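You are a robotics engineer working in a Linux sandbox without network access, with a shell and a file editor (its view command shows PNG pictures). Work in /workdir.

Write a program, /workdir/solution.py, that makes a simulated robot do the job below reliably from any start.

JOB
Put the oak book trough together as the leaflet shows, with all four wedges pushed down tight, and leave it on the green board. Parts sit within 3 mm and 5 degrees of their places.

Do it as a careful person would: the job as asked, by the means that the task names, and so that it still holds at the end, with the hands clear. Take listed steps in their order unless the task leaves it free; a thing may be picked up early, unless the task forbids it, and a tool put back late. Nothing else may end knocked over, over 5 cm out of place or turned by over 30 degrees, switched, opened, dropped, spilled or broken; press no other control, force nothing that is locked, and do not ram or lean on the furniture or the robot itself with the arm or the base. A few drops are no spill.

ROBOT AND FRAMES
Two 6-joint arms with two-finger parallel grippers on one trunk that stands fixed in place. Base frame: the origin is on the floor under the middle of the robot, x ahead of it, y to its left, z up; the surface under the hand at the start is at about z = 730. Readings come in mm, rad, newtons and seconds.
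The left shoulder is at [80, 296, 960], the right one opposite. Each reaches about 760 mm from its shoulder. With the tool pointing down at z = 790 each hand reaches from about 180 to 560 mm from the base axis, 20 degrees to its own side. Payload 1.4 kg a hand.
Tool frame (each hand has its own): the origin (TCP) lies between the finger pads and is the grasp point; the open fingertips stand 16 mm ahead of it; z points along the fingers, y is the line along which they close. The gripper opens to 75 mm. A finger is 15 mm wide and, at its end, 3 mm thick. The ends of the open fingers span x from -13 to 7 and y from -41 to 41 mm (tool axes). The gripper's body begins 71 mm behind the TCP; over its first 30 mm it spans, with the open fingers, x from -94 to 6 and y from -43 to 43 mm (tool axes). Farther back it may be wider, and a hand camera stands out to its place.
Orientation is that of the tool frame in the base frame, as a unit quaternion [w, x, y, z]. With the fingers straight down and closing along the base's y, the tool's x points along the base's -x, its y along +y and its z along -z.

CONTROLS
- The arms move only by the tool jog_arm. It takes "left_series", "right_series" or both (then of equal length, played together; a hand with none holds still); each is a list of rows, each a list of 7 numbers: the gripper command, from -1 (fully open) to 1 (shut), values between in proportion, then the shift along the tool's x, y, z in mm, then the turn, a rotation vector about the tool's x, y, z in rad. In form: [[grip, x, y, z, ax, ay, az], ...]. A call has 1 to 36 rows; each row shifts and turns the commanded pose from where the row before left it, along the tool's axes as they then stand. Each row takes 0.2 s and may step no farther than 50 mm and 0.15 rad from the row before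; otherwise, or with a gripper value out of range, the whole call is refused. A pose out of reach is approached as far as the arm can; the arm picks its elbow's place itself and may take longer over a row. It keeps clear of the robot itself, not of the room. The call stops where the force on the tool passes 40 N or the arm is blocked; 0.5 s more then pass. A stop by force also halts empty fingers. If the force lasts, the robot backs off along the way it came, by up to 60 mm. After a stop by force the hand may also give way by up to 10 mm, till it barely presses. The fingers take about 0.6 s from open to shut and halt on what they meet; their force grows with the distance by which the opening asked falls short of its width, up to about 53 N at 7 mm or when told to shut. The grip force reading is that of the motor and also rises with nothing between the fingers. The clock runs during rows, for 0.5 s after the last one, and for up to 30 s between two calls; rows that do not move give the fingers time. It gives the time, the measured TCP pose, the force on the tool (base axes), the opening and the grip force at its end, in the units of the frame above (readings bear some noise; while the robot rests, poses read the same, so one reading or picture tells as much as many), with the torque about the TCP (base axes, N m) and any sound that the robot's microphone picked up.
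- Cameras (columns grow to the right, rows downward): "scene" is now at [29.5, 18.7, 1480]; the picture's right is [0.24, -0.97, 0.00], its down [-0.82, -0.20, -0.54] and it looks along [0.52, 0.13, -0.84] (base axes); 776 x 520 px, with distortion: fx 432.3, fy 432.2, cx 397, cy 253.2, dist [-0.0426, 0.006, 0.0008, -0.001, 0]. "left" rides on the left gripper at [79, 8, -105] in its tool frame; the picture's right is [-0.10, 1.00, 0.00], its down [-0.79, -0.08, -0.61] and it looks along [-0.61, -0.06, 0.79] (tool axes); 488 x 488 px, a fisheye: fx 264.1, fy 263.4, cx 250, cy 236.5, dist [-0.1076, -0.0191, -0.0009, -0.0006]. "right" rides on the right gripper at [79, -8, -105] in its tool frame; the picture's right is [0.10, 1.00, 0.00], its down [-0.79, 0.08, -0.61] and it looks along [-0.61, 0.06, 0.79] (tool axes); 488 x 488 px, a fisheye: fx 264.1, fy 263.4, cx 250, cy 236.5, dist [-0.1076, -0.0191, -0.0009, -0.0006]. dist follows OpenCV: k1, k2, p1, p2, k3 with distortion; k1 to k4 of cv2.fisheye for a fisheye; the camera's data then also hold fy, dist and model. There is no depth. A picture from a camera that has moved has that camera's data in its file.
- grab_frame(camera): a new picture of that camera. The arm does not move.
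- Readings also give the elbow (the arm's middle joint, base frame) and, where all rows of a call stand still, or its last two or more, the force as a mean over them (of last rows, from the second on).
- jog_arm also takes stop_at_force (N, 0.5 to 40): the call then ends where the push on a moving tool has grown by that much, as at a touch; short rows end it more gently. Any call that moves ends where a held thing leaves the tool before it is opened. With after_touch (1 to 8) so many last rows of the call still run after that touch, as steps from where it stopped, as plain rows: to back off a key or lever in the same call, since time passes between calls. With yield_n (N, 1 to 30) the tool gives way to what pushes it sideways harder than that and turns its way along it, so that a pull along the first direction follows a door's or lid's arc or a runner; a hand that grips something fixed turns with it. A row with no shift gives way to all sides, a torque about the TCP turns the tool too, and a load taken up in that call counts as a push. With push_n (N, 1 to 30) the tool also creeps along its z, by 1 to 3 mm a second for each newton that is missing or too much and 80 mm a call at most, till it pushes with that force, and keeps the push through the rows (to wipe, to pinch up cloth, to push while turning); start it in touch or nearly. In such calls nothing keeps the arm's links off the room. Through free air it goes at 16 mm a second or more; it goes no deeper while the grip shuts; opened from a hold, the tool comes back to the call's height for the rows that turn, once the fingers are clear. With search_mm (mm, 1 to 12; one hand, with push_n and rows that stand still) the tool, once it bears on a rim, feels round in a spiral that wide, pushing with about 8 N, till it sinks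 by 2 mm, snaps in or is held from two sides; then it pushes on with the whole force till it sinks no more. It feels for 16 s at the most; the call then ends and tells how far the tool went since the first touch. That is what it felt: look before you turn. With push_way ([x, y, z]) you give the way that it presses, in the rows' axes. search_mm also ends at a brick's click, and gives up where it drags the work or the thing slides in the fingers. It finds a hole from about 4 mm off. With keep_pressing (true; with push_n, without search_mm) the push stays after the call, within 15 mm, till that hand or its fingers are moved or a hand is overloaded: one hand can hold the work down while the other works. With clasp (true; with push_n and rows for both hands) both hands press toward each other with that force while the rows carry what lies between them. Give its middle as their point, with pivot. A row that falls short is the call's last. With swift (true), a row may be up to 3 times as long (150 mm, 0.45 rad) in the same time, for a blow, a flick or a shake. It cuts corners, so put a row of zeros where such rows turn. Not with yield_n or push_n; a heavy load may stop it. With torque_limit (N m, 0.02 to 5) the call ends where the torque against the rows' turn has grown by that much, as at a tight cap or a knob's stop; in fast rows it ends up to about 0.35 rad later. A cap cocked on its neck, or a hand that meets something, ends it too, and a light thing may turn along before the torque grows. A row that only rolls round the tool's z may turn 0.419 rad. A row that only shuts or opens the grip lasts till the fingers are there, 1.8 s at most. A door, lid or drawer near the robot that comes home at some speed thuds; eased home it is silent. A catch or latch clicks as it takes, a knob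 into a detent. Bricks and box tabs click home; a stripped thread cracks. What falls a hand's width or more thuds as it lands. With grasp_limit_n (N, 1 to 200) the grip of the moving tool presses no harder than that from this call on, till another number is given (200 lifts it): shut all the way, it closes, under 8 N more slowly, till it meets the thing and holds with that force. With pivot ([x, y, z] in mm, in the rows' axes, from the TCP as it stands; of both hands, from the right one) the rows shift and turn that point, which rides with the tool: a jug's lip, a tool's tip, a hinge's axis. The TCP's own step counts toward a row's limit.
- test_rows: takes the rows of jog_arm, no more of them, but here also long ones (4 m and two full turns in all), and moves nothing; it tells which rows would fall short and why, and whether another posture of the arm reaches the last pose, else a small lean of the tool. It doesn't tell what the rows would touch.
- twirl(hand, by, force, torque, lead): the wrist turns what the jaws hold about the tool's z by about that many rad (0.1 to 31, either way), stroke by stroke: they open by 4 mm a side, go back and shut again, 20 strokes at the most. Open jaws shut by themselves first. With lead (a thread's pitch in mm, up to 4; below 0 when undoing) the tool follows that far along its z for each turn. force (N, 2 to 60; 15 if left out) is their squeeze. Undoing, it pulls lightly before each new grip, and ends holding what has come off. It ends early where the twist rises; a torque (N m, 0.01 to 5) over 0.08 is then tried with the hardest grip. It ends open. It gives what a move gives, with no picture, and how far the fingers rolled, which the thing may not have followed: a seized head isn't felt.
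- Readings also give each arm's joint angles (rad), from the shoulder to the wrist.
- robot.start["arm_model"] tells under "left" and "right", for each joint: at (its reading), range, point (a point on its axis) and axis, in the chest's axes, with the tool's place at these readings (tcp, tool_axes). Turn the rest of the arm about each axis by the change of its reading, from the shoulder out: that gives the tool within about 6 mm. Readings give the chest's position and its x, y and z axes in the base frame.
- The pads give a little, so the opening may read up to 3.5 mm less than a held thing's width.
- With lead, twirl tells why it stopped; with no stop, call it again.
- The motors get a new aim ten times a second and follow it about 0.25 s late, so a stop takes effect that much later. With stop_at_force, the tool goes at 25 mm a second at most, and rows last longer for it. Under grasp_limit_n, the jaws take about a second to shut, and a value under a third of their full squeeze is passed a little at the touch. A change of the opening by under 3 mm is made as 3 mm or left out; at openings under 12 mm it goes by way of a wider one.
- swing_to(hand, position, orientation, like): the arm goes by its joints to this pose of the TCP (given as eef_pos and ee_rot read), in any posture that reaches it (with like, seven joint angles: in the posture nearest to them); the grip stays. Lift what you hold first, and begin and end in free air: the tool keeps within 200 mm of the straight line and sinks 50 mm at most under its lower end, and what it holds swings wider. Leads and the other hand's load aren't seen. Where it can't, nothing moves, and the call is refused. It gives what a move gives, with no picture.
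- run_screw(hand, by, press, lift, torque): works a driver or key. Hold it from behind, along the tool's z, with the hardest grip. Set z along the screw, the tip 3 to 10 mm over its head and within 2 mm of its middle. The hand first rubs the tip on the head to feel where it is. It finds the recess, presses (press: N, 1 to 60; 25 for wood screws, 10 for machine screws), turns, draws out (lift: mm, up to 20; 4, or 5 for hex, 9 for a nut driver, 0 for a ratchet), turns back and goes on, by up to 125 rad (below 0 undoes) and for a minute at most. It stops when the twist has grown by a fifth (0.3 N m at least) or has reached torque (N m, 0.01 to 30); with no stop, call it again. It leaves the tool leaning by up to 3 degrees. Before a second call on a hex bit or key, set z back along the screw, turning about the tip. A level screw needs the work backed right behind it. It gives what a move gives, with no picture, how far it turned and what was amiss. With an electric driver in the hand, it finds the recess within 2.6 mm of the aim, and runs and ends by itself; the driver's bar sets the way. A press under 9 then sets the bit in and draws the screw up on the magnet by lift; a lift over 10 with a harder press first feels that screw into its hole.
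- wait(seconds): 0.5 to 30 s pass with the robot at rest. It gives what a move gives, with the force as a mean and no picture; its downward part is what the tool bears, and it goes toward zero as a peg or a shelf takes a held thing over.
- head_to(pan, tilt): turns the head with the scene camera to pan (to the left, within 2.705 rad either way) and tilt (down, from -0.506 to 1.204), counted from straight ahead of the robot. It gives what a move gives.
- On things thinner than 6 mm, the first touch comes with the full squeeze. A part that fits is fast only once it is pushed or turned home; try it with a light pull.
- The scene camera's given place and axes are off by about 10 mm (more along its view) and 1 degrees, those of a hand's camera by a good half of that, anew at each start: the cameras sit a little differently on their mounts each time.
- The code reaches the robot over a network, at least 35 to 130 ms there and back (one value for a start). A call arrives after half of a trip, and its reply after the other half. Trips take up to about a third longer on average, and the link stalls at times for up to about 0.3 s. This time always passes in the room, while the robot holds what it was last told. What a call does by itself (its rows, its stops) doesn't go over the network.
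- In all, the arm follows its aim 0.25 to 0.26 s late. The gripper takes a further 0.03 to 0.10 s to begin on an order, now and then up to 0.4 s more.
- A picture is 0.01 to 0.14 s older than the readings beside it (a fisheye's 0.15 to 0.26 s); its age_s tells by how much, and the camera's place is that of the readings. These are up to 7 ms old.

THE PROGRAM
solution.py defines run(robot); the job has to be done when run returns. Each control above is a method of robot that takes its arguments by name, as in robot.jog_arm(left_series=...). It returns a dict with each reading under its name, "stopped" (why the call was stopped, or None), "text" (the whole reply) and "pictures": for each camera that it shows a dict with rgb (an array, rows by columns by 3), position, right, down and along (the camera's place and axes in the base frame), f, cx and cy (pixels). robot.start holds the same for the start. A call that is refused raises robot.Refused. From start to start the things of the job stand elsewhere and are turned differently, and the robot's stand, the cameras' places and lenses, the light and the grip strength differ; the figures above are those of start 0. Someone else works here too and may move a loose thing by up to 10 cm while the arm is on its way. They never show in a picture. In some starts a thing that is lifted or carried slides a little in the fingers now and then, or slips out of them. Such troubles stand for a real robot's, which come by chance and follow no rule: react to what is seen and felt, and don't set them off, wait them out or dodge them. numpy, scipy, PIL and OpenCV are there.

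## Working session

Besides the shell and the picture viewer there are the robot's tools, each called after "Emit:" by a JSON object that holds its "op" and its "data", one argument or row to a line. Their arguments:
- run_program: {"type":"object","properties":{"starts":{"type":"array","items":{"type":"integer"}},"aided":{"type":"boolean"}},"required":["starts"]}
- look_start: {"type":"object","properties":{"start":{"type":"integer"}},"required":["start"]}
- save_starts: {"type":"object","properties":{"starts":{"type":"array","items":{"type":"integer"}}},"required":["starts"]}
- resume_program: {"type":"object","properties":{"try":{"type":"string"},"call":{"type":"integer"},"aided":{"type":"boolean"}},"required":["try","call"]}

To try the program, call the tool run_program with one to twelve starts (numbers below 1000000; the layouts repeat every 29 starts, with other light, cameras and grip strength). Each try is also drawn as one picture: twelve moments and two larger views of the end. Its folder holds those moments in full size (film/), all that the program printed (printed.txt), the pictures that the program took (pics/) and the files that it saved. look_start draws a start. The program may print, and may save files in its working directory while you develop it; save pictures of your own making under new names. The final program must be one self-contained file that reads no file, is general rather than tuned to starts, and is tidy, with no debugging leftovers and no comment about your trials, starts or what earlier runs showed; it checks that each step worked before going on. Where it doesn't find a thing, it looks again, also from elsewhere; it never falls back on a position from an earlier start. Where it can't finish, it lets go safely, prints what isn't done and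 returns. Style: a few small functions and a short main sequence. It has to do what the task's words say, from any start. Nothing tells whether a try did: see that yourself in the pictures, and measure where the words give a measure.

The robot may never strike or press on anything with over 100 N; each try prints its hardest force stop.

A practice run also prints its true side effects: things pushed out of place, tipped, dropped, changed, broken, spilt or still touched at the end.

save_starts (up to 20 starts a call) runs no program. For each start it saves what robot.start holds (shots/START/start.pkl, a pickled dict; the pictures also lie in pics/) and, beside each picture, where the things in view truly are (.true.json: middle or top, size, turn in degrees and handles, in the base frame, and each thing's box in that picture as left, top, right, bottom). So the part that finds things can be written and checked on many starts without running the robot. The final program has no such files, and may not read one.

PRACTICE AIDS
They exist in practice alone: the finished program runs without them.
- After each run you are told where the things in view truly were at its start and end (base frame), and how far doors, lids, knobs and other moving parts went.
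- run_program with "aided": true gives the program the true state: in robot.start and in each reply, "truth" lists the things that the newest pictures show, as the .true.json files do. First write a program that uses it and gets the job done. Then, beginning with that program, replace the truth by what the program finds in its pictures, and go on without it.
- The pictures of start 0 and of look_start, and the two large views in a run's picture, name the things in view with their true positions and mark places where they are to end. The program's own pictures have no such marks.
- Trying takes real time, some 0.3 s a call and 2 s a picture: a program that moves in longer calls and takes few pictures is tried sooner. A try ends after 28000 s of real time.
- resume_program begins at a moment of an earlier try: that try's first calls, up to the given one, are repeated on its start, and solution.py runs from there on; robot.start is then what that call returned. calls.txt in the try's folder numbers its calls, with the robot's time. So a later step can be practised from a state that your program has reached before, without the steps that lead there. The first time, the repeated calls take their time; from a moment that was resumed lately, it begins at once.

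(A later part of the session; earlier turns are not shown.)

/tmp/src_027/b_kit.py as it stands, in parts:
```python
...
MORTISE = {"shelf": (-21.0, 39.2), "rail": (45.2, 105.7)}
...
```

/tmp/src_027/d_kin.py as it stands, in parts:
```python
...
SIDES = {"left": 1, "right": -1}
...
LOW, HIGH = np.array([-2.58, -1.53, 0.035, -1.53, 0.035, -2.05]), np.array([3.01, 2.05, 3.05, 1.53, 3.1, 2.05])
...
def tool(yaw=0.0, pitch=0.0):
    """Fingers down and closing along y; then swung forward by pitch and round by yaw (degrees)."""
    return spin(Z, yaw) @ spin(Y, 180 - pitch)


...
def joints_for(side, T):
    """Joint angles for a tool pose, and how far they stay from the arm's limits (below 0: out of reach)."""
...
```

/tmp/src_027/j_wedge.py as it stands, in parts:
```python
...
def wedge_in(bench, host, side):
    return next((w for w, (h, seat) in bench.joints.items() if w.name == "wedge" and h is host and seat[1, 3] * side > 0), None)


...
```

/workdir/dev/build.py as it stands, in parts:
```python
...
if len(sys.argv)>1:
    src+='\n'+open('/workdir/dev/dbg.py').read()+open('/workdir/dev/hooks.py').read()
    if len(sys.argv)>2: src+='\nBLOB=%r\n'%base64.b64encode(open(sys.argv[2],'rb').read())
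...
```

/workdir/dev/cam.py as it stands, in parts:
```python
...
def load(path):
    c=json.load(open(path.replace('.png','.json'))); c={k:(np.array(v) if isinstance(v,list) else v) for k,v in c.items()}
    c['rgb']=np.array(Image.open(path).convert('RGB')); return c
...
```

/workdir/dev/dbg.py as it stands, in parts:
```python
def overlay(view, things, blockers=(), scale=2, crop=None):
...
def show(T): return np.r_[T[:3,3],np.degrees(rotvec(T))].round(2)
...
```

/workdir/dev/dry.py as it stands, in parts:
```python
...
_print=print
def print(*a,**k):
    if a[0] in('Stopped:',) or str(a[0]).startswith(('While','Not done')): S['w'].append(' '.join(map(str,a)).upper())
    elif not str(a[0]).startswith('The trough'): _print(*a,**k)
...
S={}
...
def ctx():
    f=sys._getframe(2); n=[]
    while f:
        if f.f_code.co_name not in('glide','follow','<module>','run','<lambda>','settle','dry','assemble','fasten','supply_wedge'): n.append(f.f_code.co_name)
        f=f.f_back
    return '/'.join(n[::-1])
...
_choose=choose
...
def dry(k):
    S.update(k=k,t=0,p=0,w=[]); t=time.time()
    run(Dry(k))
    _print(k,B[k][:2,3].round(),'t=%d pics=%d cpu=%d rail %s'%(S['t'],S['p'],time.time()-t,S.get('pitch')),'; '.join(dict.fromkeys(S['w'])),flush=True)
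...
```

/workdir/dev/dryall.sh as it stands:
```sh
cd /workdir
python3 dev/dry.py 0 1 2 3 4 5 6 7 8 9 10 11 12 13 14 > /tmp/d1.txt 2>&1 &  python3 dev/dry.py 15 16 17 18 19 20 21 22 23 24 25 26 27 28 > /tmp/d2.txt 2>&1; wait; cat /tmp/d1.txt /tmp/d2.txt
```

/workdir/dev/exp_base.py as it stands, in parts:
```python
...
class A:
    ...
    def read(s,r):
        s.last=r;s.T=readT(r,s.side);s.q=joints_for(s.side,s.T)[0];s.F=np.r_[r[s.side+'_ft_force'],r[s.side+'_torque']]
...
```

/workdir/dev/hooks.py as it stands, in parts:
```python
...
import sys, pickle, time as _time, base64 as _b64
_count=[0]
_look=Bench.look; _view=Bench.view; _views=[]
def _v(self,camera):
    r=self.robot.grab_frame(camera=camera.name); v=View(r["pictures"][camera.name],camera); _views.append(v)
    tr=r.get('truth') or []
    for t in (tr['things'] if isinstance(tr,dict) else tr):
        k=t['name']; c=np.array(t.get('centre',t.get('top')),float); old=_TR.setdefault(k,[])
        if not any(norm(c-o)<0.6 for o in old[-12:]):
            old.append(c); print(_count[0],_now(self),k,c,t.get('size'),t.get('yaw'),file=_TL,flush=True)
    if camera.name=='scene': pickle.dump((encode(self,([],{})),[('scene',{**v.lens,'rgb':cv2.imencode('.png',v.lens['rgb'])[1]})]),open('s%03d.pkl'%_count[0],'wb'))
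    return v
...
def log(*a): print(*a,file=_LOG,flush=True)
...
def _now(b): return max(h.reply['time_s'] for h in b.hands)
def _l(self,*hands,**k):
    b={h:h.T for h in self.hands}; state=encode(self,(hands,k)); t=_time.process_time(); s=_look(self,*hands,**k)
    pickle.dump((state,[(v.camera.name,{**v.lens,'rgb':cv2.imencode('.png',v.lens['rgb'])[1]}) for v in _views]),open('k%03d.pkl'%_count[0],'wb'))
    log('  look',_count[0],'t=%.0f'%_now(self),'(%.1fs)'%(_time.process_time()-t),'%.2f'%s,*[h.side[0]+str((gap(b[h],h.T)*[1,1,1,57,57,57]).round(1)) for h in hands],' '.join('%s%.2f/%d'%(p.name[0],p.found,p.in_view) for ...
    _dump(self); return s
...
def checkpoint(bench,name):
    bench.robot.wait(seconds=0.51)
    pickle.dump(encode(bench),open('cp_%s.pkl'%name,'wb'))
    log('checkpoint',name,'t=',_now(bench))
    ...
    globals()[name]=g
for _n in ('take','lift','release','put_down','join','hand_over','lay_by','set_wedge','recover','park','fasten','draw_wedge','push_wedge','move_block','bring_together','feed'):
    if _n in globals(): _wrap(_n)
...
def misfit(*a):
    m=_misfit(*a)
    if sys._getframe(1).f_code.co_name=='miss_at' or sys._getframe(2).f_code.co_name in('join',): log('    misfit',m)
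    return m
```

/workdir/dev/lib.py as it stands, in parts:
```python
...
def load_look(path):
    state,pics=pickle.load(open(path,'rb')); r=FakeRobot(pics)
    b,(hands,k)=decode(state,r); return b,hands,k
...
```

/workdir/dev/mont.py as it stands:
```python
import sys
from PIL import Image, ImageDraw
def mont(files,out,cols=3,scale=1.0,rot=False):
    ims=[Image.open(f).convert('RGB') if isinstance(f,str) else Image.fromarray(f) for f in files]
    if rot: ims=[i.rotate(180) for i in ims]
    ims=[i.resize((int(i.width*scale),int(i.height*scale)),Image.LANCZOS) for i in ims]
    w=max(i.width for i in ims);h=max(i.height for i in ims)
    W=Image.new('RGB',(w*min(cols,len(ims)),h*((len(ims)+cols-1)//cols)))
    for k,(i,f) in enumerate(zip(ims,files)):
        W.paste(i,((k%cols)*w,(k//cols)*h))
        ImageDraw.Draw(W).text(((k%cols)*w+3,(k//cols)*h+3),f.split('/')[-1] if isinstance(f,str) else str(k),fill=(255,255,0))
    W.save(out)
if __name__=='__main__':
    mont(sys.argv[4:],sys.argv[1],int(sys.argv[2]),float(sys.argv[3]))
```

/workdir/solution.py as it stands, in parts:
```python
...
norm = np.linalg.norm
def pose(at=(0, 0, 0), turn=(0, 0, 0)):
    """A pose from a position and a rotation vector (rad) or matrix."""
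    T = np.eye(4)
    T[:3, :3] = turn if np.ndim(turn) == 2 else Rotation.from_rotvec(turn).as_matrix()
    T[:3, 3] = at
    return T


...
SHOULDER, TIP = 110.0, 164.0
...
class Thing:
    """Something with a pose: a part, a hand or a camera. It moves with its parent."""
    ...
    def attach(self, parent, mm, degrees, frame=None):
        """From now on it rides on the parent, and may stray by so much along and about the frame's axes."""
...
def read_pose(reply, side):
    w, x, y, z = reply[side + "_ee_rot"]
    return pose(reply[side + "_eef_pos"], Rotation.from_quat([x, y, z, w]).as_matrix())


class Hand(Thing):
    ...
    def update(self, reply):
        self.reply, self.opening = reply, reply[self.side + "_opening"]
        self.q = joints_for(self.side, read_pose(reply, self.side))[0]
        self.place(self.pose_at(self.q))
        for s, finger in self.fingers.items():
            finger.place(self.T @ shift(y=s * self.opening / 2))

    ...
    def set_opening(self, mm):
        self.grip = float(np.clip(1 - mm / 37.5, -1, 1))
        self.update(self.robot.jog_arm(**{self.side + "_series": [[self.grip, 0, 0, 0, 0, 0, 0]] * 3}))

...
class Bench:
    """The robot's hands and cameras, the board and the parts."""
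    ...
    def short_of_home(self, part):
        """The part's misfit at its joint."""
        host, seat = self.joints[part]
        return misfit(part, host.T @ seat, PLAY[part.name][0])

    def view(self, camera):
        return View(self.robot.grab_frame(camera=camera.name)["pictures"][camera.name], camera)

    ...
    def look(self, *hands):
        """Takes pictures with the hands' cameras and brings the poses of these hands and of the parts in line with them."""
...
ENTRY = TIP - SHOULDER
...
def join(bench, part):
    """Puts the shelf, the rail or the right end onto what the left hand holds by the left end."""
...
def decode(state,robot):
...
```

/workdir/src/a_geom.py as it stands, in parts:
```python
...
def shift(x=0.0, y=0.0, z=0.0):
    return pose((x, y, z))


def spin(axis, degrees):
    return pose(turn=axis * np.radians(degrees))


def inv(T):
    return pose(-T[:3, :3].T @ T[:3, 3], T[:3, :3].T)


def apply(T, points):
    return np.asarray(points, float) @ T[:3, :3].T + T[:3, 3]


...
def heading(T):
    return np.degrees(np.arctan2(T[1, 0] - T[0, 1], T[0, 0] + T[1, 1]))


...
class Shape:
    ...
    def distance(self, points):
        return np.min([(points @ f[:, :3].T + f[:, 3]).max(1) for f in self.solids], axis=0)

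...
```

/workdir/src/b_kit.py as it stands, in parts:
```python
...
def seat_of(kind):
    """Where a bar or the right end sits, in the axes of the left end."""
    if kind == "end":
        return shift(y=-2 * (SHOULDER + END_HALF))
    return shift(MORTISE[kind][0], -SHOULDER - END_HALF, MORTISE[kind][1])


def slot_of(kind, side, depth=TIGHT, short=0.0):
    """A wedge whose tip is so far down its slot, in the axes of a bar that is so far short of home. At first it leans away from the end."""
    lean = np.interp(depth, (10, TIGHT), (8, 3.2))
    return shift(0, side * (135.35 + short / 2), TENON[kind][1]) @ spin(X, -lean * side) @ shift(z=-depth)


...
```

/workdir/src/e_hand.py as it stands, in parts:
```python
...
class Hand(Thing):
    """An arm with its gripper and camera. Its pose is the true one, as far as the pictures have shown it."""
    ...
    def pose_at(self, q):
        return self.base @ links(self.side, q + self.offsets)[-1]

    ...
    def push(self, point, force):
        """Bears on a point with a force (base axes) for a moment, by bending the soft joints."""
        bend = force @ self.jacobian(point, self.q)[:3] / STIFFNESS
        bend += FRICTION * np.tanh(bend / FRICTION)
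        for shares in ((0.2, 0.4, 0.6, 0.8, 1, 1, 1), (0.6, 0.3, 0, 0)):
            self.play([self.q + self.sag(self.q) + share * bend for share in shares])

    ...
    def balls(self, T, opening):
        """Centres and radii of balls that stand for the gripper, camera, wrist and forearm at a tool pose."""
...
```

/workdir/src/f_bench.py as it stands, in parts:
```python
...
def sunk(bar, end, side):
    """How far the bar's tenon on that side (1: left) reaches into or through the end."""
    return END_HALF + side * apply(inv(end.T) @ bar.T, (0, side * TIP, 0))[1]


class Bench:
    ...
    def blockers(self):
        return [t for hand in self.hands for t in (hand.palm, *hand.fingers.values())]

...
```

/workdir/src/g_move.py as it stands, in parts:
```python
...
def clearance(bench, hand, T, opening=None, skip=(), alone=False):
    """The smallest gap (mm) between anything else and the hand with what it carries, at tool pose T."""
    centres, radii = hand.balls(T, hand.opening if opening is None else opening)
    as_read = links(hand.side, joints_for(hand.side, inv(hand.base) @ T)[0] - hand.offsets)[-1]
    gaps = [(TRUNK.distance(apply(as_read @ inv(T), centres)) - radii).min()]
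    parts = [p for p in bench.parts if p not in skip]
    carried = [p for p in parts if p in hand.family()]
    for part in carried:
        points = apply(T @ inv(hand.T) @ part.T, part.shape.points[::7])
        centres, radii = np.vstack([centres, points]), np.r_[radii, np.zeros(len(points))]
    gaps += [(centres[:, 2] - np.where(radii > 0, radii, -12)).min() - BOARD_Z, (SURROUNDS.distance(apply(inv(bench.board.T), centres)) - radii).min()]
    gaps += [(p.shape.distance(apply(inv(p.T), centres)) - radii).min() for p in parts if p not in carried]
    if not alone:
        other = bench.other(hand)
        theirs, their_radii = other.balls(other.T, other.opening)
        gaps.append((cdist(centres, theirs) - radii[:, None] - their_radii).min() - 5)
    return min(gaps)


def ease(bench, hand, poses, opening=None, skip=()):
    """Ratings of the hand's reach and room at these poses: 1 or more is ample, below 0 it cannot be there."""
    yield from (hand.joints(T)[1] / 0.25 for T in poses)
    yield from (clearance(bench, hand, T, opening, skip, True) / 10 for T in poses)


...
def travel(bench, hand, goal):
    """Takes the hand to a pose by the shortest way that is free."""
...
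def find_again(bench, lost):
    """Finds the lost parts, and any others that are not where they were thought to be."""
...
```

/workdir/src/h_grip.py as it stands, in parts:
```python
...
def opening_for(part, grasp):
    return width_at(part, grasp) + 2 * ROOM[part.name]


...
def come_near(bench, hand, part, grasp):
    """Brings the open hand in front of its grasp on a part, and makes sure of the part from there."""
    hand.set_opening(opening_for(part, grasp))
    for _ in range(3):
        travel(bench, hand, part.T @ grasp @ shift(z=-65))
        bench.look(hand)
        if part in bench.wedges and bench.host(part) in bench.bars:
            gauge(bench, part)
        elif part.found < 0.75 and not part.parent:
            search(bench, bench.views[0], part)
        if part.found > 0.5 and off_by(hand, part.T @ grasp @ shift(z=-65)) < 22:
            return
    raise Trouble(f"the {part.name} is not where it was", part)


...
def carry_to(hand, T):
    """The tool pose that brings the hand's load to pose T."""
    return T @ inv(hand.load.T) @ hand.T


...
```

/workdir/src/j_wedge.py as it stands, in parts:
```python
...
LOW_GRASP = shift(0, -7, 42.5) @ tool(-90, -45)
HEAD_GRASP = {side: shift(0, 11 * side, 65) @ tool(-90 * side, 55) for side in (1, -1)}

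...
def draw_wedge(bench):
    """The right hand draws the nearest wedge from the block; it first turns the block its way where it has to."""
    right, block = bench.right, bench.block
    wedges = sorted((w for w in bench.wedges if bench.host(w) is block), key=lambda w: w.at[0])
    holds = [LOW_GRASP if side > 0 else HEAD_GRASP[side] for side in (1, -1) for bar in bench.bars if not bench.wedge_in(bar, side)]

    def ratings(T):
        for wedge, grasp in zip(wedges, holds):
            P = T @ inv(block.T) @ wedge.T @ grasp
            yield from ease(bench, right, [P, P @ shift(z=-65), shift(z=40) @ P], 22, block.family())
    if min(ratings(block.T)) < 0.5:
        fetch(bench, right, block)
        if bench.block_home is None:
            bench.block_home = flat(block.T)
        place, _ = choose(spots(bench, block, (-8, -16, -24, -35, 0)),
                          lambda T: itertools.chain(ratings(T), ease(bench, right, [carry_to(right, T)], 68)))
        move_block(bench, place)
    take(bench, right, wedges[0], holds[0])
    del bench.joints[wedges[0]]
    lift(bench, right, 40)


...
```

```bash
cd /workdir && cat > /tmp/t5.py <<'EOF'
import sys; ks=list(map(int,sys.argv[1:])); sys.argv=['x','a','b']
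__name__='m'
exec(open('/workdir/dev/dry.py').read())
_c=choose
def choose(o,r):
    x=_choose(o,r); f=sys._getframe(1)
    if f.f_code.co_name=='bring_together' and f.f_locals['part'].name=='end':
        b=S['b']; _print('site',show(inv(b.board.T)@x[0]).round(),'base',x[0][:2,3].round(),'block',show(inv(b.board.T)@b.block.T).round(),'yaw',heading(b.board.T).round())
        v=np.array(list(r(x[0]))).clip(max=1); _print(' L',v[1:13],'\n R',v[13:25],'\n',v[25:]); raise SystemExit
    return x
for k in ks:
    try: dry(k)
    except SystemExit: pass
EOF
python3 /tmp/t5.py 0 11 23 17 6 8
```

```text
site [-75.  60.   0.   0.   0.  10.] base [355. 227.] block [ -15. -320.   -0.   -0.    0.    0.] yaw 2.0
 L [-0.    1.   -0.01  1.    1.    1.    0.35  1.    0.35  1.    1.    1.  ] 
 R [1.   1.   1.   1.   0.07 1.   1.   1.   1.   1.   1.   1.  ] 
 [1. 1. 1. 1. 1. 1. 1. 1.]
site [-90. 120.   0.   0.   0.  10.] base [440. 220.] block [ -30. -300.    0.   -0.   -0.   -8.] yaw 0.0
 L [0.73 1.   0.68 1.   1.   1.   0.68 1.   0.87 1.   1.   1.  ] 
 R [1.   1.   1.   1.   0.37 1.   0.03 0.63 0.08 1.   1.   1.  ] 
 [1. 1. 1. 1. 1. 1. 1. 1.]
site [-90.  80.   0.   0.   0.  10.] base [436. 242.] block [ -15. -340.   -0.   -0.    0.   -8.] yaw 0.0
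 L [0.22 1.   0.24 1.   1.   1.   0.21 1.   0.49 1.   1.   1.  ] 
 R [1.   1.   1.   1.   0.96 1.   0.18 0.68 0.22 1.   1.   1.  ] 
 [1. 1. 1. 1. 1. 1. 1. 1.]
site [-90.  80.   0.   0.   0.   0.] base [436. 180.] block [ -30. -300.    0.   -0.   -0.   -8.] yaw 1.0
 L [0.35 1.   0.37 1.   1.   1.   0.17 1.   0.44 1.   1.   1.  ] 
 R [1. 1. 1. 1. 1. 1. 1. 1. 1. 1. 1. 1.] 
 [1.   1.   1.   1.   1.   0.65 1.   1.  ]
site [ 15. 100.   0.   0.   0.  10.] base [412. 222.] block [   0. -340.   -0.   -0.   -0.   -8.] yaw 0.0
 L [0.46 1.   0.43 1.   1.   1.   0.7  1.   0.68 1.   1.   1.  ] 
 R [1.   1.   1.   1.   0.94 1.   0.85 1.   0.91 1.   1.   1.  ] 
 [1. 1. 1. 1. 1. 1. 1. 1.]
site [-90.  80.   0.   0.   0.   0.] base [442. 158.] block [ -45. -300.    0.   -0.   -0.   -8.] yaw 0.0
 L [0.73 1.   0.7  1.   1.   1.   0.42 1.   0.64 1.   1.   1.  ] 
 R [1.  1.  1.  1.  0.9 1.  1.  1.  1.  1.  1.  1. ] 
 [1.  1.  1.  1.  1.  0.6 1.  1. ]
```

```bash
cd /workdir && cat > /tmp/t6.py <<'EOF'
exec(open('/workdir/dev/lib.py').read())
for at,yaw in (((355,227),12),((400,227),2),((436,242),10),((436,242),0),((436,180),1),((440,120),0)):
  for p in (55,45,35):
    out=[]
    for side,sg in SIDES.items():
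        g=shift(0,11*sg,65)@tool(-90*sg,p); T=shift(*at,740)@spin(Z,yaw)
        for kind in MORTISE:
            P=T@seat_of(kind); t=P@slot_of(kind,sg)@g
            ps=[t,t@shift(z=-50)]+([P@slot_of(kind,sg,-20)@shift(y=25*sg)@g] if sg<0 else [])
            r=[joints_for(side,x) for x in ps]; q,m=min(r,key=lambda x:x[1]); mm=np.minimum(q-LOW,HIGH-q)
            out.append('%s%s %.2f(%s)'%(side[0],kind[0],m/0.25,'q%d'%(mm.argmin()+1) if abs(mm.min()-m)<1e-9 else 'far'))
    print(at,yaw,p,*out)
EOF
python3 /tmp/t6.py
```

```text
(355, 227) 12 55 ls 0.31(q6) lr 0.62(q6) rs 1.76(q5) rr 1.76(q5)
(355, 227) 12 45 ls 1.27(q6) lr 1.40(q6) rs 2.48(q5) rr 1.68(q4)
(355, 227) 12 35 ls 2.02(q6) lr 1.97(q4) rs 2.93(q6) rr 1.44(q4)
(400, 227) 2 55 ls -0.32(q6) lr 0.01(q6) rs 1.97(q5) rr 1.91(q5)
(400, 227) 2 45 ls 0.54(q6) lr 0.76(q6) rs 2.68(q5) rr 2.61(q5)
(400, 227) 2 35 ls 1.23(q6) lr 1.17(q4) rs 3.39(q5) rr 2.30(far)
(436, 242) 10 55 ls 0.49(q6) lr 0.71(q6) rs 1.77(q5) rr 0.18(far)
(436, 242) 10 45 ls 1.25(q6) lr 1.20(q4) rs 2.36(far) rr -0.08(far)
(436, 242) 10 35 ls 1.84(q6) lr 1.35(q4) rs 2.14(far) rr -0.37(far)
(436, 242) 0 55 ls -0.53(q6) lr -0.46(q4) rs 2.08(q5) rr 1.99(q5)
(436, 242) 0 45 ls 0.28(q6) lr 0.18(q4) rs 2.77(q5) rr 2.27(far)
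(436, 242) 0 35 ls 0.94(q6) lr 0.58(q4) rs 3.46(q5) rr 1.72(far)
(436, 180) 1 55 ls 0.62(q6) lr 0.78(q4) rs 1.80(q5) rr 1.78(q5)
(436, 180) 1 45 ls 1.35(q6) lr 1.13(q4) rs 2.53(q5) rr 2.09(far)
(436, 180) 1 35 ls 1.90(q6) lr 1.26(q4) rs 3.23(q6) rr 1.78(q4)
(440, 120) 0 55 ls 1.72(q6) lr 1.69(q4) rs 1.67(q6) rr 1.32(q4)
(440, 120) 0 45 ls 2.24(q6) lr 1.75(q4) rs 2.14(q6) rr 1.42(q4)
(440, 120) 0 35 ls 2.65(q6) lr 1.64(q4) rs 2.48(q6) rr 1.37(q4)
```

```bash
cd /workdir && sed -i 's/shift(0, 11 \* side, 65) @ tool(-90 \* side, 55)/shift(0, 11 * side, 66) @ tool(-90 * side, 45)/' src/j_wedge.py && timeout 570 bash dev/dryall.sh | sed 's#take/take/come_near/##g' | cut -c1-330
```

```text
0 [432. 170.] t=744 pics=176 cpu=20 rail 28 
1 [445. -56.] t=756 pics=179 cpu=16 rail 28 choose travel 0.48; draw_wedge/travel r gap 2.2
2 [438.  33.] t=765 pics=179 cpu=16 rail 28 choose travel 0.48; draw_wedge/travel r gap 2.2
3 [432.  81.] t=730 pics=170 cpu=14 rail 28 
4 [444. -24.] t=755 pics=179 cpu=15 rail 28 choose travel 0.48; draw_wedge/travel r gap 2.2
5 [437. -40.] t=756 pics=179 cpu=15 rail 28 choose travel 0.48; draw_wedge/travel r gap 2.2
6 [397. 122.] t=736 pics=174 cpu=20 rail 28 
7 [435.   4.] t=760 pics=181 cpu=16 rail 28 choose travel 0.48; draw_wedge/travel r gap 2.2
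8 [532.  78.] t=813 pics=190 cpu=21 rail 28 
9 [424. 134.] t=736 pics=172 cpu=23 rail 28 choose travel 0.49; draw_wedge/travel r gap 2.3
10 [437.  39.] t=765 pics=179 cpu=18 rail 28 choose travel 0.49; draw_wedge/travel r gap 2.3
11 [530. 100.] t=815 pics=192 cpu=24 rail 28 
12 [442. -38.] t=757 pics=179 cpu=15 rail 28 choose travel 0.48; draw_wedge/travel r gap 2.2
13 [433.  46.] t=767 pics=181 cpu=20 rail 28 choose travel 0.48; draw_wedge/travel r gap 2.2
14 [436. 107.] t=739 pics=174 cpu=21 rail 28 
15 [382.  92.] t=734 pics=174 cpu=22 rail 28 draw_wedge/travel r gap 3.4
16 [483.   5.] t=760 pics=181 cpu=14 rail 28 
17 [527. 102.] t=810 pics=192 cpu=20 rail 28 
18 [475.  84.] t=738 pics=174 cpu=20 rail 28 
19 [440. 127.] t=734 pics=172 cpu=20 rail 28 
20 [393.   1.] t=761 pics=177 cpu=23 rail 28 draw_wedge/move_block/put_down/release r gap -1.0; draw_wedge/travel r gap 3.4; move_block/fetch/take/take r gap -0.2
21 [481.  29.] t=759 pics=179 cpu=18 rail 28 
22 [492. -42.] t=765 pics=181 cpu=13 rail 28 
23 [526. 162.] t=785 pics=183 cpu=23 rail 40 choose bring_together 0.16
24 [431. 126.] t=741 pics=174 cpu=25 rail 28 
25 [481. -55.] t=765 pics=181 cpu=15 rail 28 
26 [526. 117.] t=812 pics=192 cpu=24 rail 28 
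27 [392.  64.] t=767 pics=181 cpu=20 rail 28 draw_wedge/travel r gap 3.4
28 [435.   4.] t=760 pics=181 cpu=16 rail 28 choose travel 0.48; draw_wedge/travel r gap 2.2
```

```bash
cd /workdir && cat > /tmp/t7.py <<'EOF'
import sys; ks=list(map(int,sys.argv[1:])); sys.argv=['x','a','b']
__name__='m'
exec(open('/workdir/dev/dry.py').read())
_f=Hand.follow
def follow(h,path):
    b=S['b']; c=ctx(); gs=[clearance(b,h,h.pose_at(q)) for q in path]
    if ('draw_wedge' in c or 'move_block' in c) and min(gs)<4 and len(path)>1:
        _print(c,np.round(gs,0)); 
        for q in (path[int(np.argmin(gs))],path[-1]):
            T=h.pose_at(q); ce,r=h.balls(T,h.opening); d=TRUNK.distance(ce)-r
            _print('  at',show(T).round(),'trunk %.1f'%d.min(),'r',r[d.argmin()],'board %.1f'%((ce[:,2]-r).min()-740),[(p.name,round((p.shape.distance(apply(inv(p.T),ce))-r).min(),1)) for p in b.parts if (p.shape.distance(apply(inv(p.T),ce))-r).min()<10])
    _f(h,path)
Hand.follow=follow
for k in ks: dry(k)
EOF
python3 /tmp/t7.py 4 20 15
```

```text
draw_wedge/take/take/come_near/travel [ 2. 14.  8.  5.  6.  7.  5.  5.  6.  6.  8. 11. 11.  9. 12.  8. 11. 18. 25. 34.]
  at [ 329. -312.  818.   31.  147.   -8.] trunk 21.5 r 19 board 60.4 [('wedge', np.float64(2.2))]
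  at [ 323. -368.  833. -124.  -80.  -51.] trunk 47.8 r 44 board 60.9 []
draw_wedge/take/take [7. 3.]
  at [ 340. -328.  790. -124.  -80.  -51.] trunk 56.3 r 42 board 17.1 [('block', np.float64(3.4)), ('wedge', np.float64(7.0))]
  at [ 340. -328.  790. -124.  -80.  -51.] trunk 56.3 r 42 board 17.1 [('block', np.float64(3.4)), ('wedge', np.float64(7.0))]
draw_wedge/lift [-15. -12.  -5.   2.   8.  15.]
  at [ 341. -326.  794. -124.  -80.  -51.] trunk 59.9 r 42 board 21.6 [('block', np.float64(7.9)), ('wedge', np.float64(-0.5))]
  at [ 341. -326.  828. -124.  -80.  -51.] trunk 64.5 r 42 board 55.0 [('wedge', np.float64(2.2))]
draw_wedge/take/take [7. 3.]
  at [ 377. -344.  790. -124.  -80.  -51.] trunk 79.0 r 42 board 17.1 [('block', np.float64(3.4)), ('wedge', np.float64(7.0))]
  at [ 377. -344.  790. -124.  -80.  -51.] trunk 79.0 r 42 board 17.1 [('block', np.float64(3.4)), ('wedge', np.float64(7.0))]
draw_wedge/lift [-15. -12.  -5.   2.   8.  15.]
  at [ 378. -342.  794. -124.  -80.  -51.] trunk 78.0 r 42 board 21.6 [('block', np.float64(7.9)), ('wedge', np.float64(-0.5))]
  at [ 378. -342.  828. -124.  -80.  -51.] trunk 76.0 r 42 board 55.0 [('wedge', np.float64(2.2))]
draw_wedge/lift [-15. -12.  -5.   2.   8.  15.]
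  at [ 413. -362.  818.  -76.  117.   31.] trunk 104.4 r 42 board 61.4 [('wedge', np.float64(-0.5))]
  at [ 413. -362.  851.  -76.  117.   31.] trunk 115.8 r 42 board 94.7 []
draw_wedge/lift [-15. -12.  -5.   2.   8.  15.]
  at [ 449. -378.  818.  -76.  117.   31.] trunk 115.0 r 42 board 61.4 [('wedge', np.float64(-0.5))]
  at [ 449. -378.  851.  -76.  117.   31.] trunk 112.6 r 42 board 94.7 []
4 [444. -24.] t=755 pics=179 cpu=16 rail 28 choose travel 0.48; draw_wedge/take/take/come_near/travel r gap 2.2
draw_wedge/move_block/put_down/release [ 4.  2. -1.  7.]
  at [ 290. -293.  797.   34.  162.   -5.] trunk -1.0 r 19 board 39.3 []
  at [ 287. -292.  807.   34.  162.   -5.] trunk 7.2 r 19 board 50.2 []
draw_wedge/take/take/come_near/travel [ 3. 15. 31. 28. 31. 34. 33. 29. 24. 20. 17. 14. 14. 15. 15. 14. 17. 20. 23. 16. 12.]
  at [ 289. -292.  824.   34.  162.   -5.] trunk 23.9 r 19 board 66.9 [('wedge', np.float64(3.4))]
  at [ 272. -343.  833. -124.  -80.  -51.] trunk 12.0 r 13 board 60.9 []
draw_wedge/take/take [7. 3.]
  at [ 289. -303.  790. -124.  -80.  -51.] trunk 13.0 r 44 board 17.1 [('block', np.float64(3.4)), ('wedge', np.float64(7.0))]
  at [ 289. -303.  790. -124.  -80.  -51.] trunk 13.0 r 44 board 17.1 [('block', np.float64(3.4)), ('wedge', np.float64(7.0))]
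draw_wedge/lift [-15. -12.  -5.   2.   8.  14.]
  at [ 290. -301.  794. -124.  -80.  -51.] trunk 13.9 r 44 board 21.6 [('block', np.float64(7.9)), ('wedge', np.float64(-0.5))]
  at [ 290. -301.  828. -124.  -80.  -51.] trunk 13.9 r 44 board 55.0 [('wedge', np.float64(2.2))]
draw_wedge/take/take [7. 3.]
  at [ 326. -319.  790. -124.  -80.  -51.] trunk 49.5 r 44 board 17.1 [('block', np.float64(3.4)), ('wedge', np.float64(7.0))]
  at [ 326. -319.  790. -124.  -80.  -51.] trunk 49.5 r 44 board 17.1 [('block', np.float64(3.4)), ('wedge', np.float64(7.0))]
draw_wedge/lift [-15. -12.  -5.   2.   8.  15.]
  at [ 327. -317.  794. -124.  -80.  -51.] trunk 50.4 r 44 board 21.6 [('block', np.float64(7.9)), ('wedge', np.float64(-0.5))]
  at [ 327. -317.  828. -124.  -80.  -51.] trunk 50.4 r 44 board 55.0 [('wedge', np.float64(2.2))]
draw_wedge/lift [-15. -12.  -5.   2.   8.  15.]
  at [ 362. -337.  818.  -76.  117.   31.] trunk 81.4 r 42 board 61.4 [('wedge', np.float64(-0.5))]
  at [ 362. -337.  851.  -76.  117.   31.] trunk 103.8 r 42 board 94.7 []
draw_wedge/lift [-15. -12.  -5.   2.   8.  15.]
  at [ 398. -353.  818.  -76.  117.   31.] trunk 108.1 r 42 board 61.4 [('wedge', np.float64(-0.5))]
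  at [ 398. -353.  851.  -76.  117.   31.] trunk 102.0 r 42 board 94.7 []
move_block/fetch/take/take [18.  9. -0.  0.]
  at [ 289. -293.  800.   34.  162.   -5.] trunk -0.2 r 19 board 42.7 []
  at [ 291. -294.  791.   34.  162.   -5.] trunk 0.3 r 19 board 33.8 []
move_block/fetch/take/take [4. 6.]
  at [ 294. -295.  778.   34.  162.   -5.] trunk 3.6 r 19 board 20.3 []
  at [ 297. -296.  767.   34.  162.   -5.] trunk 6.2 r 19 board 9.6 []
20 [393.   1.] t=761 pics=177 cpu=25 rail 28 draw_wedge/move_block/put_down/release r gap -1.0; draw_wedge/take/take/come_near/travel r gap 3.4; move_block/fetch/take/take r gap -0.2
draw_wedge/take/take/come_near/travel [ 3. 15. 33. 51. 44. 37. 33. 29. 26. 22. 18. 16. 13. 13. 15. 15. 16. 19. 23. 28. 34.]
  at [ 324. -239.  824.   10.  165.   -1.] trunk 27.0 r 19 board 67.0 [('wedge', np.float64(3.4))]
  at [ 322. -293.  833. -108.  -95.  -45.] trunk 81.2 r 42 board 60.9 []
draw_wedge/take/take [7. 3.]
  at [ 327. -250.  790. -108.  -95.  -45.] trunk 81.6 r 42 board 17.1 [('block', np.float64(3.4)), ('wedge', np.float64(7.0))]
  at [ 327. -250.  790. -108.  -95.  -45.] trunk 81.6 r 42 board 17.1 [('block', np.float64(3.4)), ('wedge', np.float64(7.0))]
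draw_wedge/lift [-15. -12.  -5.   2.   8.  15.]
  at [ 328. -248.  794. -108.  -95.  -45.] trunk 79.4 r 42 board 21.6 [('block', np.float64(7.9)), ('wedge', np.float64(-0.5))]
  at [ 328. -248.  828. -108.  -95.  -45.] trunk 83.9 r 42 board 55.0 [('wedge', np.float64(2.2))]
draw_wedge/take/take [7. 3.]
  at [ 367. -255.  790. -108.  -95.  -45.] trunk 92.9 r 42 board 17.1 [('block', np.float64(3.4)), ('wedge', np.float64(7.0))]
  at [ 367. -255.  790. -108.  -95.  -45.] trunk 92.9 r 42 board 17.1 [('block', np.float64(3.4)), ('wedge', np.float64(7.0))]
draw_wedge/lift [-15. -12.  -5.   2.   8.  15.]
  at [ 367. -252.  794. -108.  -95.  -45.] trunk 96.2 r 42 board 21.6 [('block', np.float64(7.9)), ('wedge', np.float64(-0.5))]
  at [ 367. -252.  828. -108.  -95.  -45.] trunk 91.4 r 42 board 55.0 [('wedge', np.float64(2.2))]
draw_wedge/lift [-15. -12.  -5.   2.   8.  15.]
  at [ 406. -261.  818.  -94.  106.   39.] trunk 105.9 r 42 board 61.4 [('wedge', np.float64(-0.5))]
  at [ 406. -261.  851.  -94.  106.   39.] trunk 124.1 r 42 board 94.7 []
draw_wedge/lift [-15. -12.  -5.   2.   8.  15.]
  at [ 446. -266.  818.  -94.  106.   39.] trunk 123.5 r 42 board 61.4 [('wedge', np.float64(-0.5))]
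  at [ 446. -266.  851.  -94.  106.   39.] trunk 120.8 r 42 board 94.7 []
15 [382.  92.] t=734 pics=174 cpu=22 rail 28 draw_wedge/take/take/come_near/travel r gap 3.4
```

```bash
cd /workdir && python3 - <<'EOF'
def sub(f,a,b,n=1):
    s=open(f).read(); assert s.count(a)>=1,(f,a); assert n!=1 or s.count(a)==1,(f,a,s.count(a)); open(f,'w').write(s.replace(a,b))
f='src/h_grip.py'
sub(f,'''    hand.set_opening(opening_for(part, grasp))
    for _ in range(3):
        travel(bench, hand, part.T @ grasp @ shift(z=-65))
''','''    for _ in range(3):
        travel(bench, hand, part.T @ grasp @ shift(z=-65))
        hand.set_opening(opening_for(part, grasp))
''')
sub('src/j_wedge.py','''ease(bench, right, [carry_to(right, T)], 68)))''','''ease(bench, right, [carry_to(right, T) @ shift(z=-back) for back in (0, 33)], 68)))''')
sub('src/g_move.py','''centres)) - radii).min()]
    parts''','''centres)) - radii).min() - 3]
    parts''')
f='dev/hooks.py'
sub(f,'''    b={h:h.T for h in self.hands}; state''','''    if _now(self)>CAP[0]: log('CAP'); raise _Cap()
    b={h:h.T for h in (*self.hands,self.head)}; state''')
sub(f,'''*[h.side[0]+str(''','''*[h.name[0]+str(''')
sub(f,'''_count=[0]
''','''_count=[0]; CAP=[1150,4]
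class _Cap(Exception): pass
''')
sub(f,'''    if camera.name=='scene': pickle''','''    if camera.name=='scene' and sys._getframe(1).f_code.co_name not in('look','<listcomp>'): pickle''')
sub(f,"'push_wedge',","'drive','start_wedge','level','start_end','set_aside','find_again','search','supply_wedge',")
sub(f,'''    if sys._getframe(1).f_code.co_name=='miss_at' or sys._getframe(2).f_code.co_name in('join',): log('    misfit',m)
    return m''','''    if sys._getframe(1).f_code.co_name=='miss_at' or sys._getframe(2).f_code.co_name in('drive',): log('    misfit',m)
    return m
def _state(b):
    o=[]
    for bar in b.bars:
        if bar in b.joints:
            o.append('%s L%.1f %s'%(bar.name[0],ENTRY-sunk(bar,b.ends[0],1),misfit(bar,b.ends[0].T@seat_of(bar.name),(0,-TIP,0))[[0,2]].round(1)))
            if b.ends[1] in b.joints or b.right.load is b.ends[1]: o.append('R%.1f'%(ENTRY-sunk(bar,b.ends[1],-1)))
    o+=['w%s%+d %.1f'%(bar.name[0],s,b.short_of_home(w)[2]) for bar in b.bars for s in(1,-1) if (w:=b.wedge_in(bar,s))]
    return 'tilt %.1f '%np.degrees(b.ends[0].T[2,1])+' '.join(o)
_l0=Bench.look
def _l2(self,*e):
    s=_l0(self,*e)
    if self.shelf in self.joints and sys._getframe(1).f_code.co_name in('join','drive','release','level','start_wedge','come_near','miss_at'): log('      ',_state(self))
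    return s
Bench.look=_l2
_gauge=gauge
def gauge(b,w):
    g=_gauge(b,w); log('    gauge %.1f'%g,'%.2f/%d'%(w.found,w.in_view),b.short_of_home(w)); return g
_search=search
def search(b,v,p):
    r=_search(b,v,p); log('    found',r,'%.2f'%p.found,show(p.T)); return r
_print=print; _tr=[0]
def print(*a,**k):
    _print(*a,**k)
    if not k:
        log('PRINT',*a)
        if str(a[0]).startswith('While'):
            _tr[0]+=1
            if _tr[0]>CAP[1]: raise _Cap()
def _cp(name):
    f=globals()[name]
    def g(b,*a):
        f(b,*a); _cp.n+=1; checkpoint(b,str(_cp.n))
    globals()[name]=g
_cp.n=0; _cp('join'); _cp('fasten')
_run=run
def run(robot):
    try: _run(robot)
    except _Cap: _print('cap')''')
EOF
python3 dev/dry.py 20 15 4 | sed 's#take/take/come_near/##g'; python3 dev/build.py /tmp/empty.py; cat /tmp/empty.py; python3 -m pyflakes solution.py 2>&1 | head
```

```text
20 [393.   1.] t=764 pics=177 cpu=21 rail 28 
15 [382.  92.] t=734 pics=174 cpu=19 rail 28 
4 [444. -24.] t=756 pics=179 cpu=13 rail 28 
python3.13: No module named pyflakes
```

```bash
mkdir -p /tmp/w && cd /tmp/w && cat > /tmp/t8.py <<'EOF'
import pickle,glob,time
exec(compile(open('/workdir/solution.py').read(),'solution.py','exec'))
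def pics(path): return {n:{**p,'rgb':cv2.imdecode(p['rgb'],1)} for n,p in pickle.load(open(path,'rb'))[1]}
class Fake:
    class Refused(Exception): pass
    def __init__(s,k):
        s.start=pickle.load(open('/workdir/shots/%d/start.pkl'%k,'rb')); s.r=dict(s.start); s.r['stopped']=None; s.r['text']=''; s.p=dict(s.start['pictures']); s.p.update(pics('/workdir/runs/027_start%d/s000.pkl'%k))
    def grab_frame(s,camera): return {**s.r,'pictures':s.p}
    def wait(s,seconds): return s.r
    def jog_arm(s,**k):
        for side in SIDES:
            if side+'_series' in k:
                T=read_pose(s.r,side)
                for r in k[side+'_series']: T=T@pose(r[1:4],r[4:]); assert norm(r[1:4])<50 and norm(r[4:])<0.15,r
                x,y,z,w=Rotation.from_matrix(T[:3,:3]).as_quat(); s.r={**s.r,side+'_eef_pos':T[:3,3].tolist(),side+'_ee_rot':[w,x,y,z]}
        return s.r
r=Fake(4); t=time.time(); run(r); print(time.time()-t)
def upgrade(b):
    for t in [b.board,b.head]+b.parts+list(b.hands)+[h.camera for h in b.hands]: t.handled=t in b.parts[:3]
    b.head.attach(None,0.5,0.05); b.head.camera=Thing('scene',b.head.T,parent=b.head); b.bars=b.shelf,b.rail; b.tight=[]
    for h in b.hands: h.width=18
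    return b
for f in sorted(glob.glob('/workdir/runs/027_*/s???.pkl')):
    if f.endswith('s000.pkl') or 'start6' in f: continue
    k=int(f.split('start')[1].split('/')[0]); r=Fake(k); r.p.update(pics(f)); b=upgrade(decode(pickle.load(open(f,'rb'))[0],r)[0])
    t=time.time(); n=len(b.joints); viewpoints=lambda b:[b.view(b.head.camera)]
    try: find_again(b,[]); res='ok'
    except Trouble as e: res=str(e)
    print(f[14:],res,n,len(b.joints),' '.join('%s%.2f/%d'%(p.name[0],p.found,p.in_view) for p in b.parts),'%.1fs'%(time.time()-t))
b.look(b.left,b.right,b.head); b.left.push(b.left.at,np.array([0,0,-18.]))
EOF
python3 /tmp/t8.py 2>&1 | cut -c1-200; head -40 log.txt | cut -c1-150
```

```text
Stopped: the right hand's camera does not make out the board
Not done: putting the shelf on; wedging the shelf on the left; putting the rail on; wedging the rail on the left; putting the end on; wedging the shelf on the right; wedging the rail on the right
29.444535493850708
027_start0/s055.pkl ok 5 5 s0.98/120 r0.99/143 e0.99/74 e0.89/85 b0.97/68 w1.00/10 w1.00/11 w1.00/12 w1.00/11 0.2s
027_start0/s061.pkl ok 4 4 s0.99/128 r0.99/142 e0.95/74 e0.96/114 b1.00/68 w0.22/37 w1.00/12 w0.12/8 w0.00/0 4.5s
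027_start0/s071.pkl ok 4 4 s0.98/123 r0.99/141 e0.77/70 e0.98/110 b1.00/72 w0.00/47 w1.00/12 w0.18/11 w1.00/11 0.1s
027_start0/s072.pkl ok 4 4 s0.97/123 r1.00/142 e0.79/70 e1.00/110 b1.00/72 w0.00/47 w1.00/12 w0.18/11 w1.00/11 0.1s
027_start1/s092.pkl ok 5 5 s0.95/119 r0.00/0 e0.99/74 e0.92/65 b1.00/59 w1.00/5 w1.00/12 w1.00/9 w1.00/8 0.1s
027_start1/s120.pkl ok 5 5 s0.90/114 r0.00/0 e0.97/75 e0.95/64 b1.00/59 w1.00/4 w1.00/12 w0.89/9 w1.00/8 0.2s
027_start1/s149.pkl ok 5 5 s0.99/116 r0.00/0 e0.97/75 e0.94/66 b1.00/59 w1.00/6 w1.00/12 w1.00/9 w1.00/8 0.1s
027_start1/s182.pkl ok 5 5 s0.99/119 r0.00/0 e0.99/74 e0.95/64 b1.00/59 w1.00/5 w1.00/12 w1.00/9 w1.00/8 0.1s
027_start14/s108.pkl ok 5 5 s0.97/116 r0.00/0 e0.89/65 e0.91/78 b0.91/64 w1.00/3 w1.00/10 w1.00/10 w1.00/10 0.1s
027_start14/s141.pkl ok 5 5 s0.98/111 r0.00/0 e0.91/66 e0.92/76 b0.92/63 w1.00/1 w1.00/10 w1.00/10 w0.90/10 0.1s
027_start14/s169.pkl ok 5 5 s0.96/111 r0.00/0 e0.95/66 e0.92/76 b0.92/63 w1.00/2 w1.00/10 w1.00/10 w0.80/10 0.1s
027_start14/s202.pkl ok 5 5 s0.98/115 r0.00/0 e0.93/67 e0.92/76 b0.94/63 w1.00/2 w1.00/10 w1.00/10 w1.00/10 0.1s
027_start18/s035.pkl ok 4 4 s0.97/98 r0.98/108 e0.90/50 e0.95/60 b0.82/50 w0.38/48 w1.00/8 w1.00/9 w1.00/9 0.1s
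027_start18/s140.pkl ok 6 6 s0.88/97 r0.99/94 e0.96/49 e0.00/0 b0.98/49 w0.40/5 w1.00/8 w1.00/7 w0.75/8 0.2s
027_start18/s176.pkl ok 6 6 s0.99/93 r0.98/96 e0.92/50 e0.00/0 b1.00/49 w1.00/2 w1.00/9 w1.00/9 w0.86/7 0.1s
027_start18/s211.pkl ok 6 6 s1.00/88 r0.98/90 e0.93/44 e0.00/0 b1.00/49 w1.00/2 w1.00/7 w1.00/7 w0.89/9 0.1s
027_start2/s030.pkl the block was not found 5 5 s0.97/111 r0.73/102 e0.83/69 e0.92/63 b0.00/47 w0.00/8 w0.00/10 w0.00/10 w0.70/10 1.0s
027_start25/s031.pkl ok 5 5 s0.98/114 r0.98/125 e0.92/72 e0.87/63 b1.00/54 w1.00/9 w1.00/10 w1.00/9 w1.00/11 0.2s
027_start25/s037.pkl ok 4 4 s0.98/114 r0.98/126 e0.90/72 e0.86/64 b0.95/55 w0.00/48 w0.00/9 w0.38/8 w0.00/11 2.6s
027_start25/s038.pkl ok 4 4 s0.98/114 r0.98/126 e0.96/67 e0.86/64 b0.96/56 w0.19/52 w1.00/11 w0.09/11 w1.00/9 0.1s
027_start25/s039.pkl ok 4 4 s0.96/114 r0.98/126 e1.00/67 e0.87/63 b0.93/56 w0.15/46 w1.00/11 w0.09/11 w1.00/9 0.1s
027_start3/s069.pkl the shelf was not found 5 5 s0.00/82 r0.00/0 e0.89/61 e0.97/68 b0.00/47 w0.50/6 w1.00/9 w1.00/9 w1.00/10 2.3s
027_start4/s075.pkl ok 6 6 s0.99/104 r0.99/100 e0.96/69 e1.00/58 b1.00/53 w1.00/8 w0.78/9 w1.00/8 w1.00/9 0.1s
027_start4/s136.pkl ok 6 6 s0.98/102 r0.99/99 e0.00/0 e1.00/54 b1.00/52 w0.80/5 w0.57/7 w1.00/9 w0.78/9 0.1s
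027_start8/s163.pkl ok 6 6 s0.99/84 r0.95/91 e0.91/43 e0.00/0 b0.83/48 w1.00/9 w1.00/6 w1.00/8 w1.00/9 0.2s
027_start8/s198.pkl ok 6 6 s0.99/85 r0.97/91 e0.91/43 e0.00/0 b0.94/48 w1.00/8 w0.80/5 w1.00/9 w1.00/9 0.1s
027_start8/s231.pkl ok 6 6 s1.00/84 r0.99/91 e0.91/43 e0.00/0 b0.77/47 w0.88/8 w1.00/6 w0.67/9 w0.56/9 0.1s
027_start8/s264.pkl ok 6 6 s0.99/81 r0.99/90 e0.93/45 e0.00/0 b0.86/50 w1.00/8 w1.00/7 w0.67/9 w0.56/9 0.6s
Traceback (most recent call last):
  File "/tmp/t8.py", line 30, in <module>
    b.look(b.left,b.right,b.head); b.left.push(b.left.at,np.array([0,0,-18.]))
    ~~~~~~^^^^^^^^^^^^^^^^^^^^^^^
  File "solution.py", line 1720, in _l2
  File "solution.py", line 1675, in _l
_Cap
park left hand
park right hand
search shelf
    found True 0.98 [478.13 -27.3  749.     0.     0.    -0.41]
search rail
    found True 0.99 [337.33 -25.97 762.     0.     0.    -0.45]
search end
    found True 0.92 [474.79 218.14 740.     0.     0.    -0.18]
search end
    found True 0.96 [ 471.22 -272.87  740.      0.      0.     -0.63]
search block
    found True 1.00 [ 440.54 -363.19  740.      0.      0.     -0.66]
PRINT Stopped: the right hand's camera does not make out the board
park right hand
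park left hand
PRINT Not done: putting the shelf on; wedging the shelf on the left; putting the rail on; wedging the rail on the left; putting the end on; wedging th
PRINT 29.444535493850708
find_again
PRINT 027_start0/s055.pkl ok 5 5 s0.98/120 r0.99/143 e0.99/74 e0.89/85 b0.97/68 w1.00/10 w1.00/11 w1.00/12 w1.00/11 0.2s
find_again
search end
    found True 0.96 [468.22 -49.75 749.   -89.98   2.4   -2.4 ]
search block
    found True 1.00 [420.89 -91.16 740.     0.     0.    18.84]
PRINT 027_start0/s061.pkl ok 4 4 s0.99/128 r0.99/142 e0.95/74 e0.96/114 b1.00/68 w0.22/37 w1.00/12 w0.12/8 w0.00/0 4.5s
find_again
PRINT 027_start0/s071.pkl ok 4 4 s0.98/123 r0.99/141 e0.77/70 e0.98/110 b1.00/72 w0.00/47 w1.00/12 w0.18/11 w1.00/11 0.1s
find_again
PRINT 027_start0/s072.pkl ok 4 4 s0.97/123 r1.00/142 e0.79/70 e1.00/110 b1.00/72 w0.00/47 w1.00/12 w0.18/11 w1.00/11 0.1s
find_again
PRINT 027_start1/s092.pkl ok 5 5 s0.95/119 r0.00/0 e0.99/74 e0.92/65 b1.00/59 w1.00/5 w1.00/12 w1.00/9 w1.00/8 0.1s
find_again
PRINT 027_start1/s120.pkl ok 5 5 s0.90/114 r0.00/0 e0.97/75 e0.95/64 b1.00/59 w1.00/4 w1.00/12 w0.89/9 w1.00/8 0.2s
find_again
PRINT 027_start1/s149.pkl ok 5 5 s0.99/116 r0.00/0 e0.97/75 e0.94/66 b1.00/59 w1.00/6 w1.00/12 w1.00/9 w1.00/8 0.1s
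find_again
PRINT 027_start1/s182.pkl ok 5 5 s0.99/119 r0.00/0 e0.99/74 e0.95/64 b1.00/59 w1.00/5 w1.00/12 w1.00/9 w1.00/8 0.1s
find_again
PRINT 027_start14/s108.pkl ok 5 5 s0.97/116 r0.00/0 e0.89/65 e0.91/78 b0.91/64 w1.00/3 w1.00/10 w1.00/10 w1.00/10 0.1s
find_again
```

```bash
cd /workdir && cat > /tmp/t9.py <<'EOF'
exec(open('/workdir/dev/lib.py').read())
ims=[]
for f in ('027_start2/s030','027_start3/s069'):
    b,_,_=load_look('/workdir/runs/%s.pkl'%f); ims.append(overlay(b.view(b.head),[b.board]+b.parts,b.blockers(),2,(150,130,720,440)))
mont(ims,'/tmp/a.png',1)
EOF
python3 /tmp/t9.py
```

```text
(no output)
```

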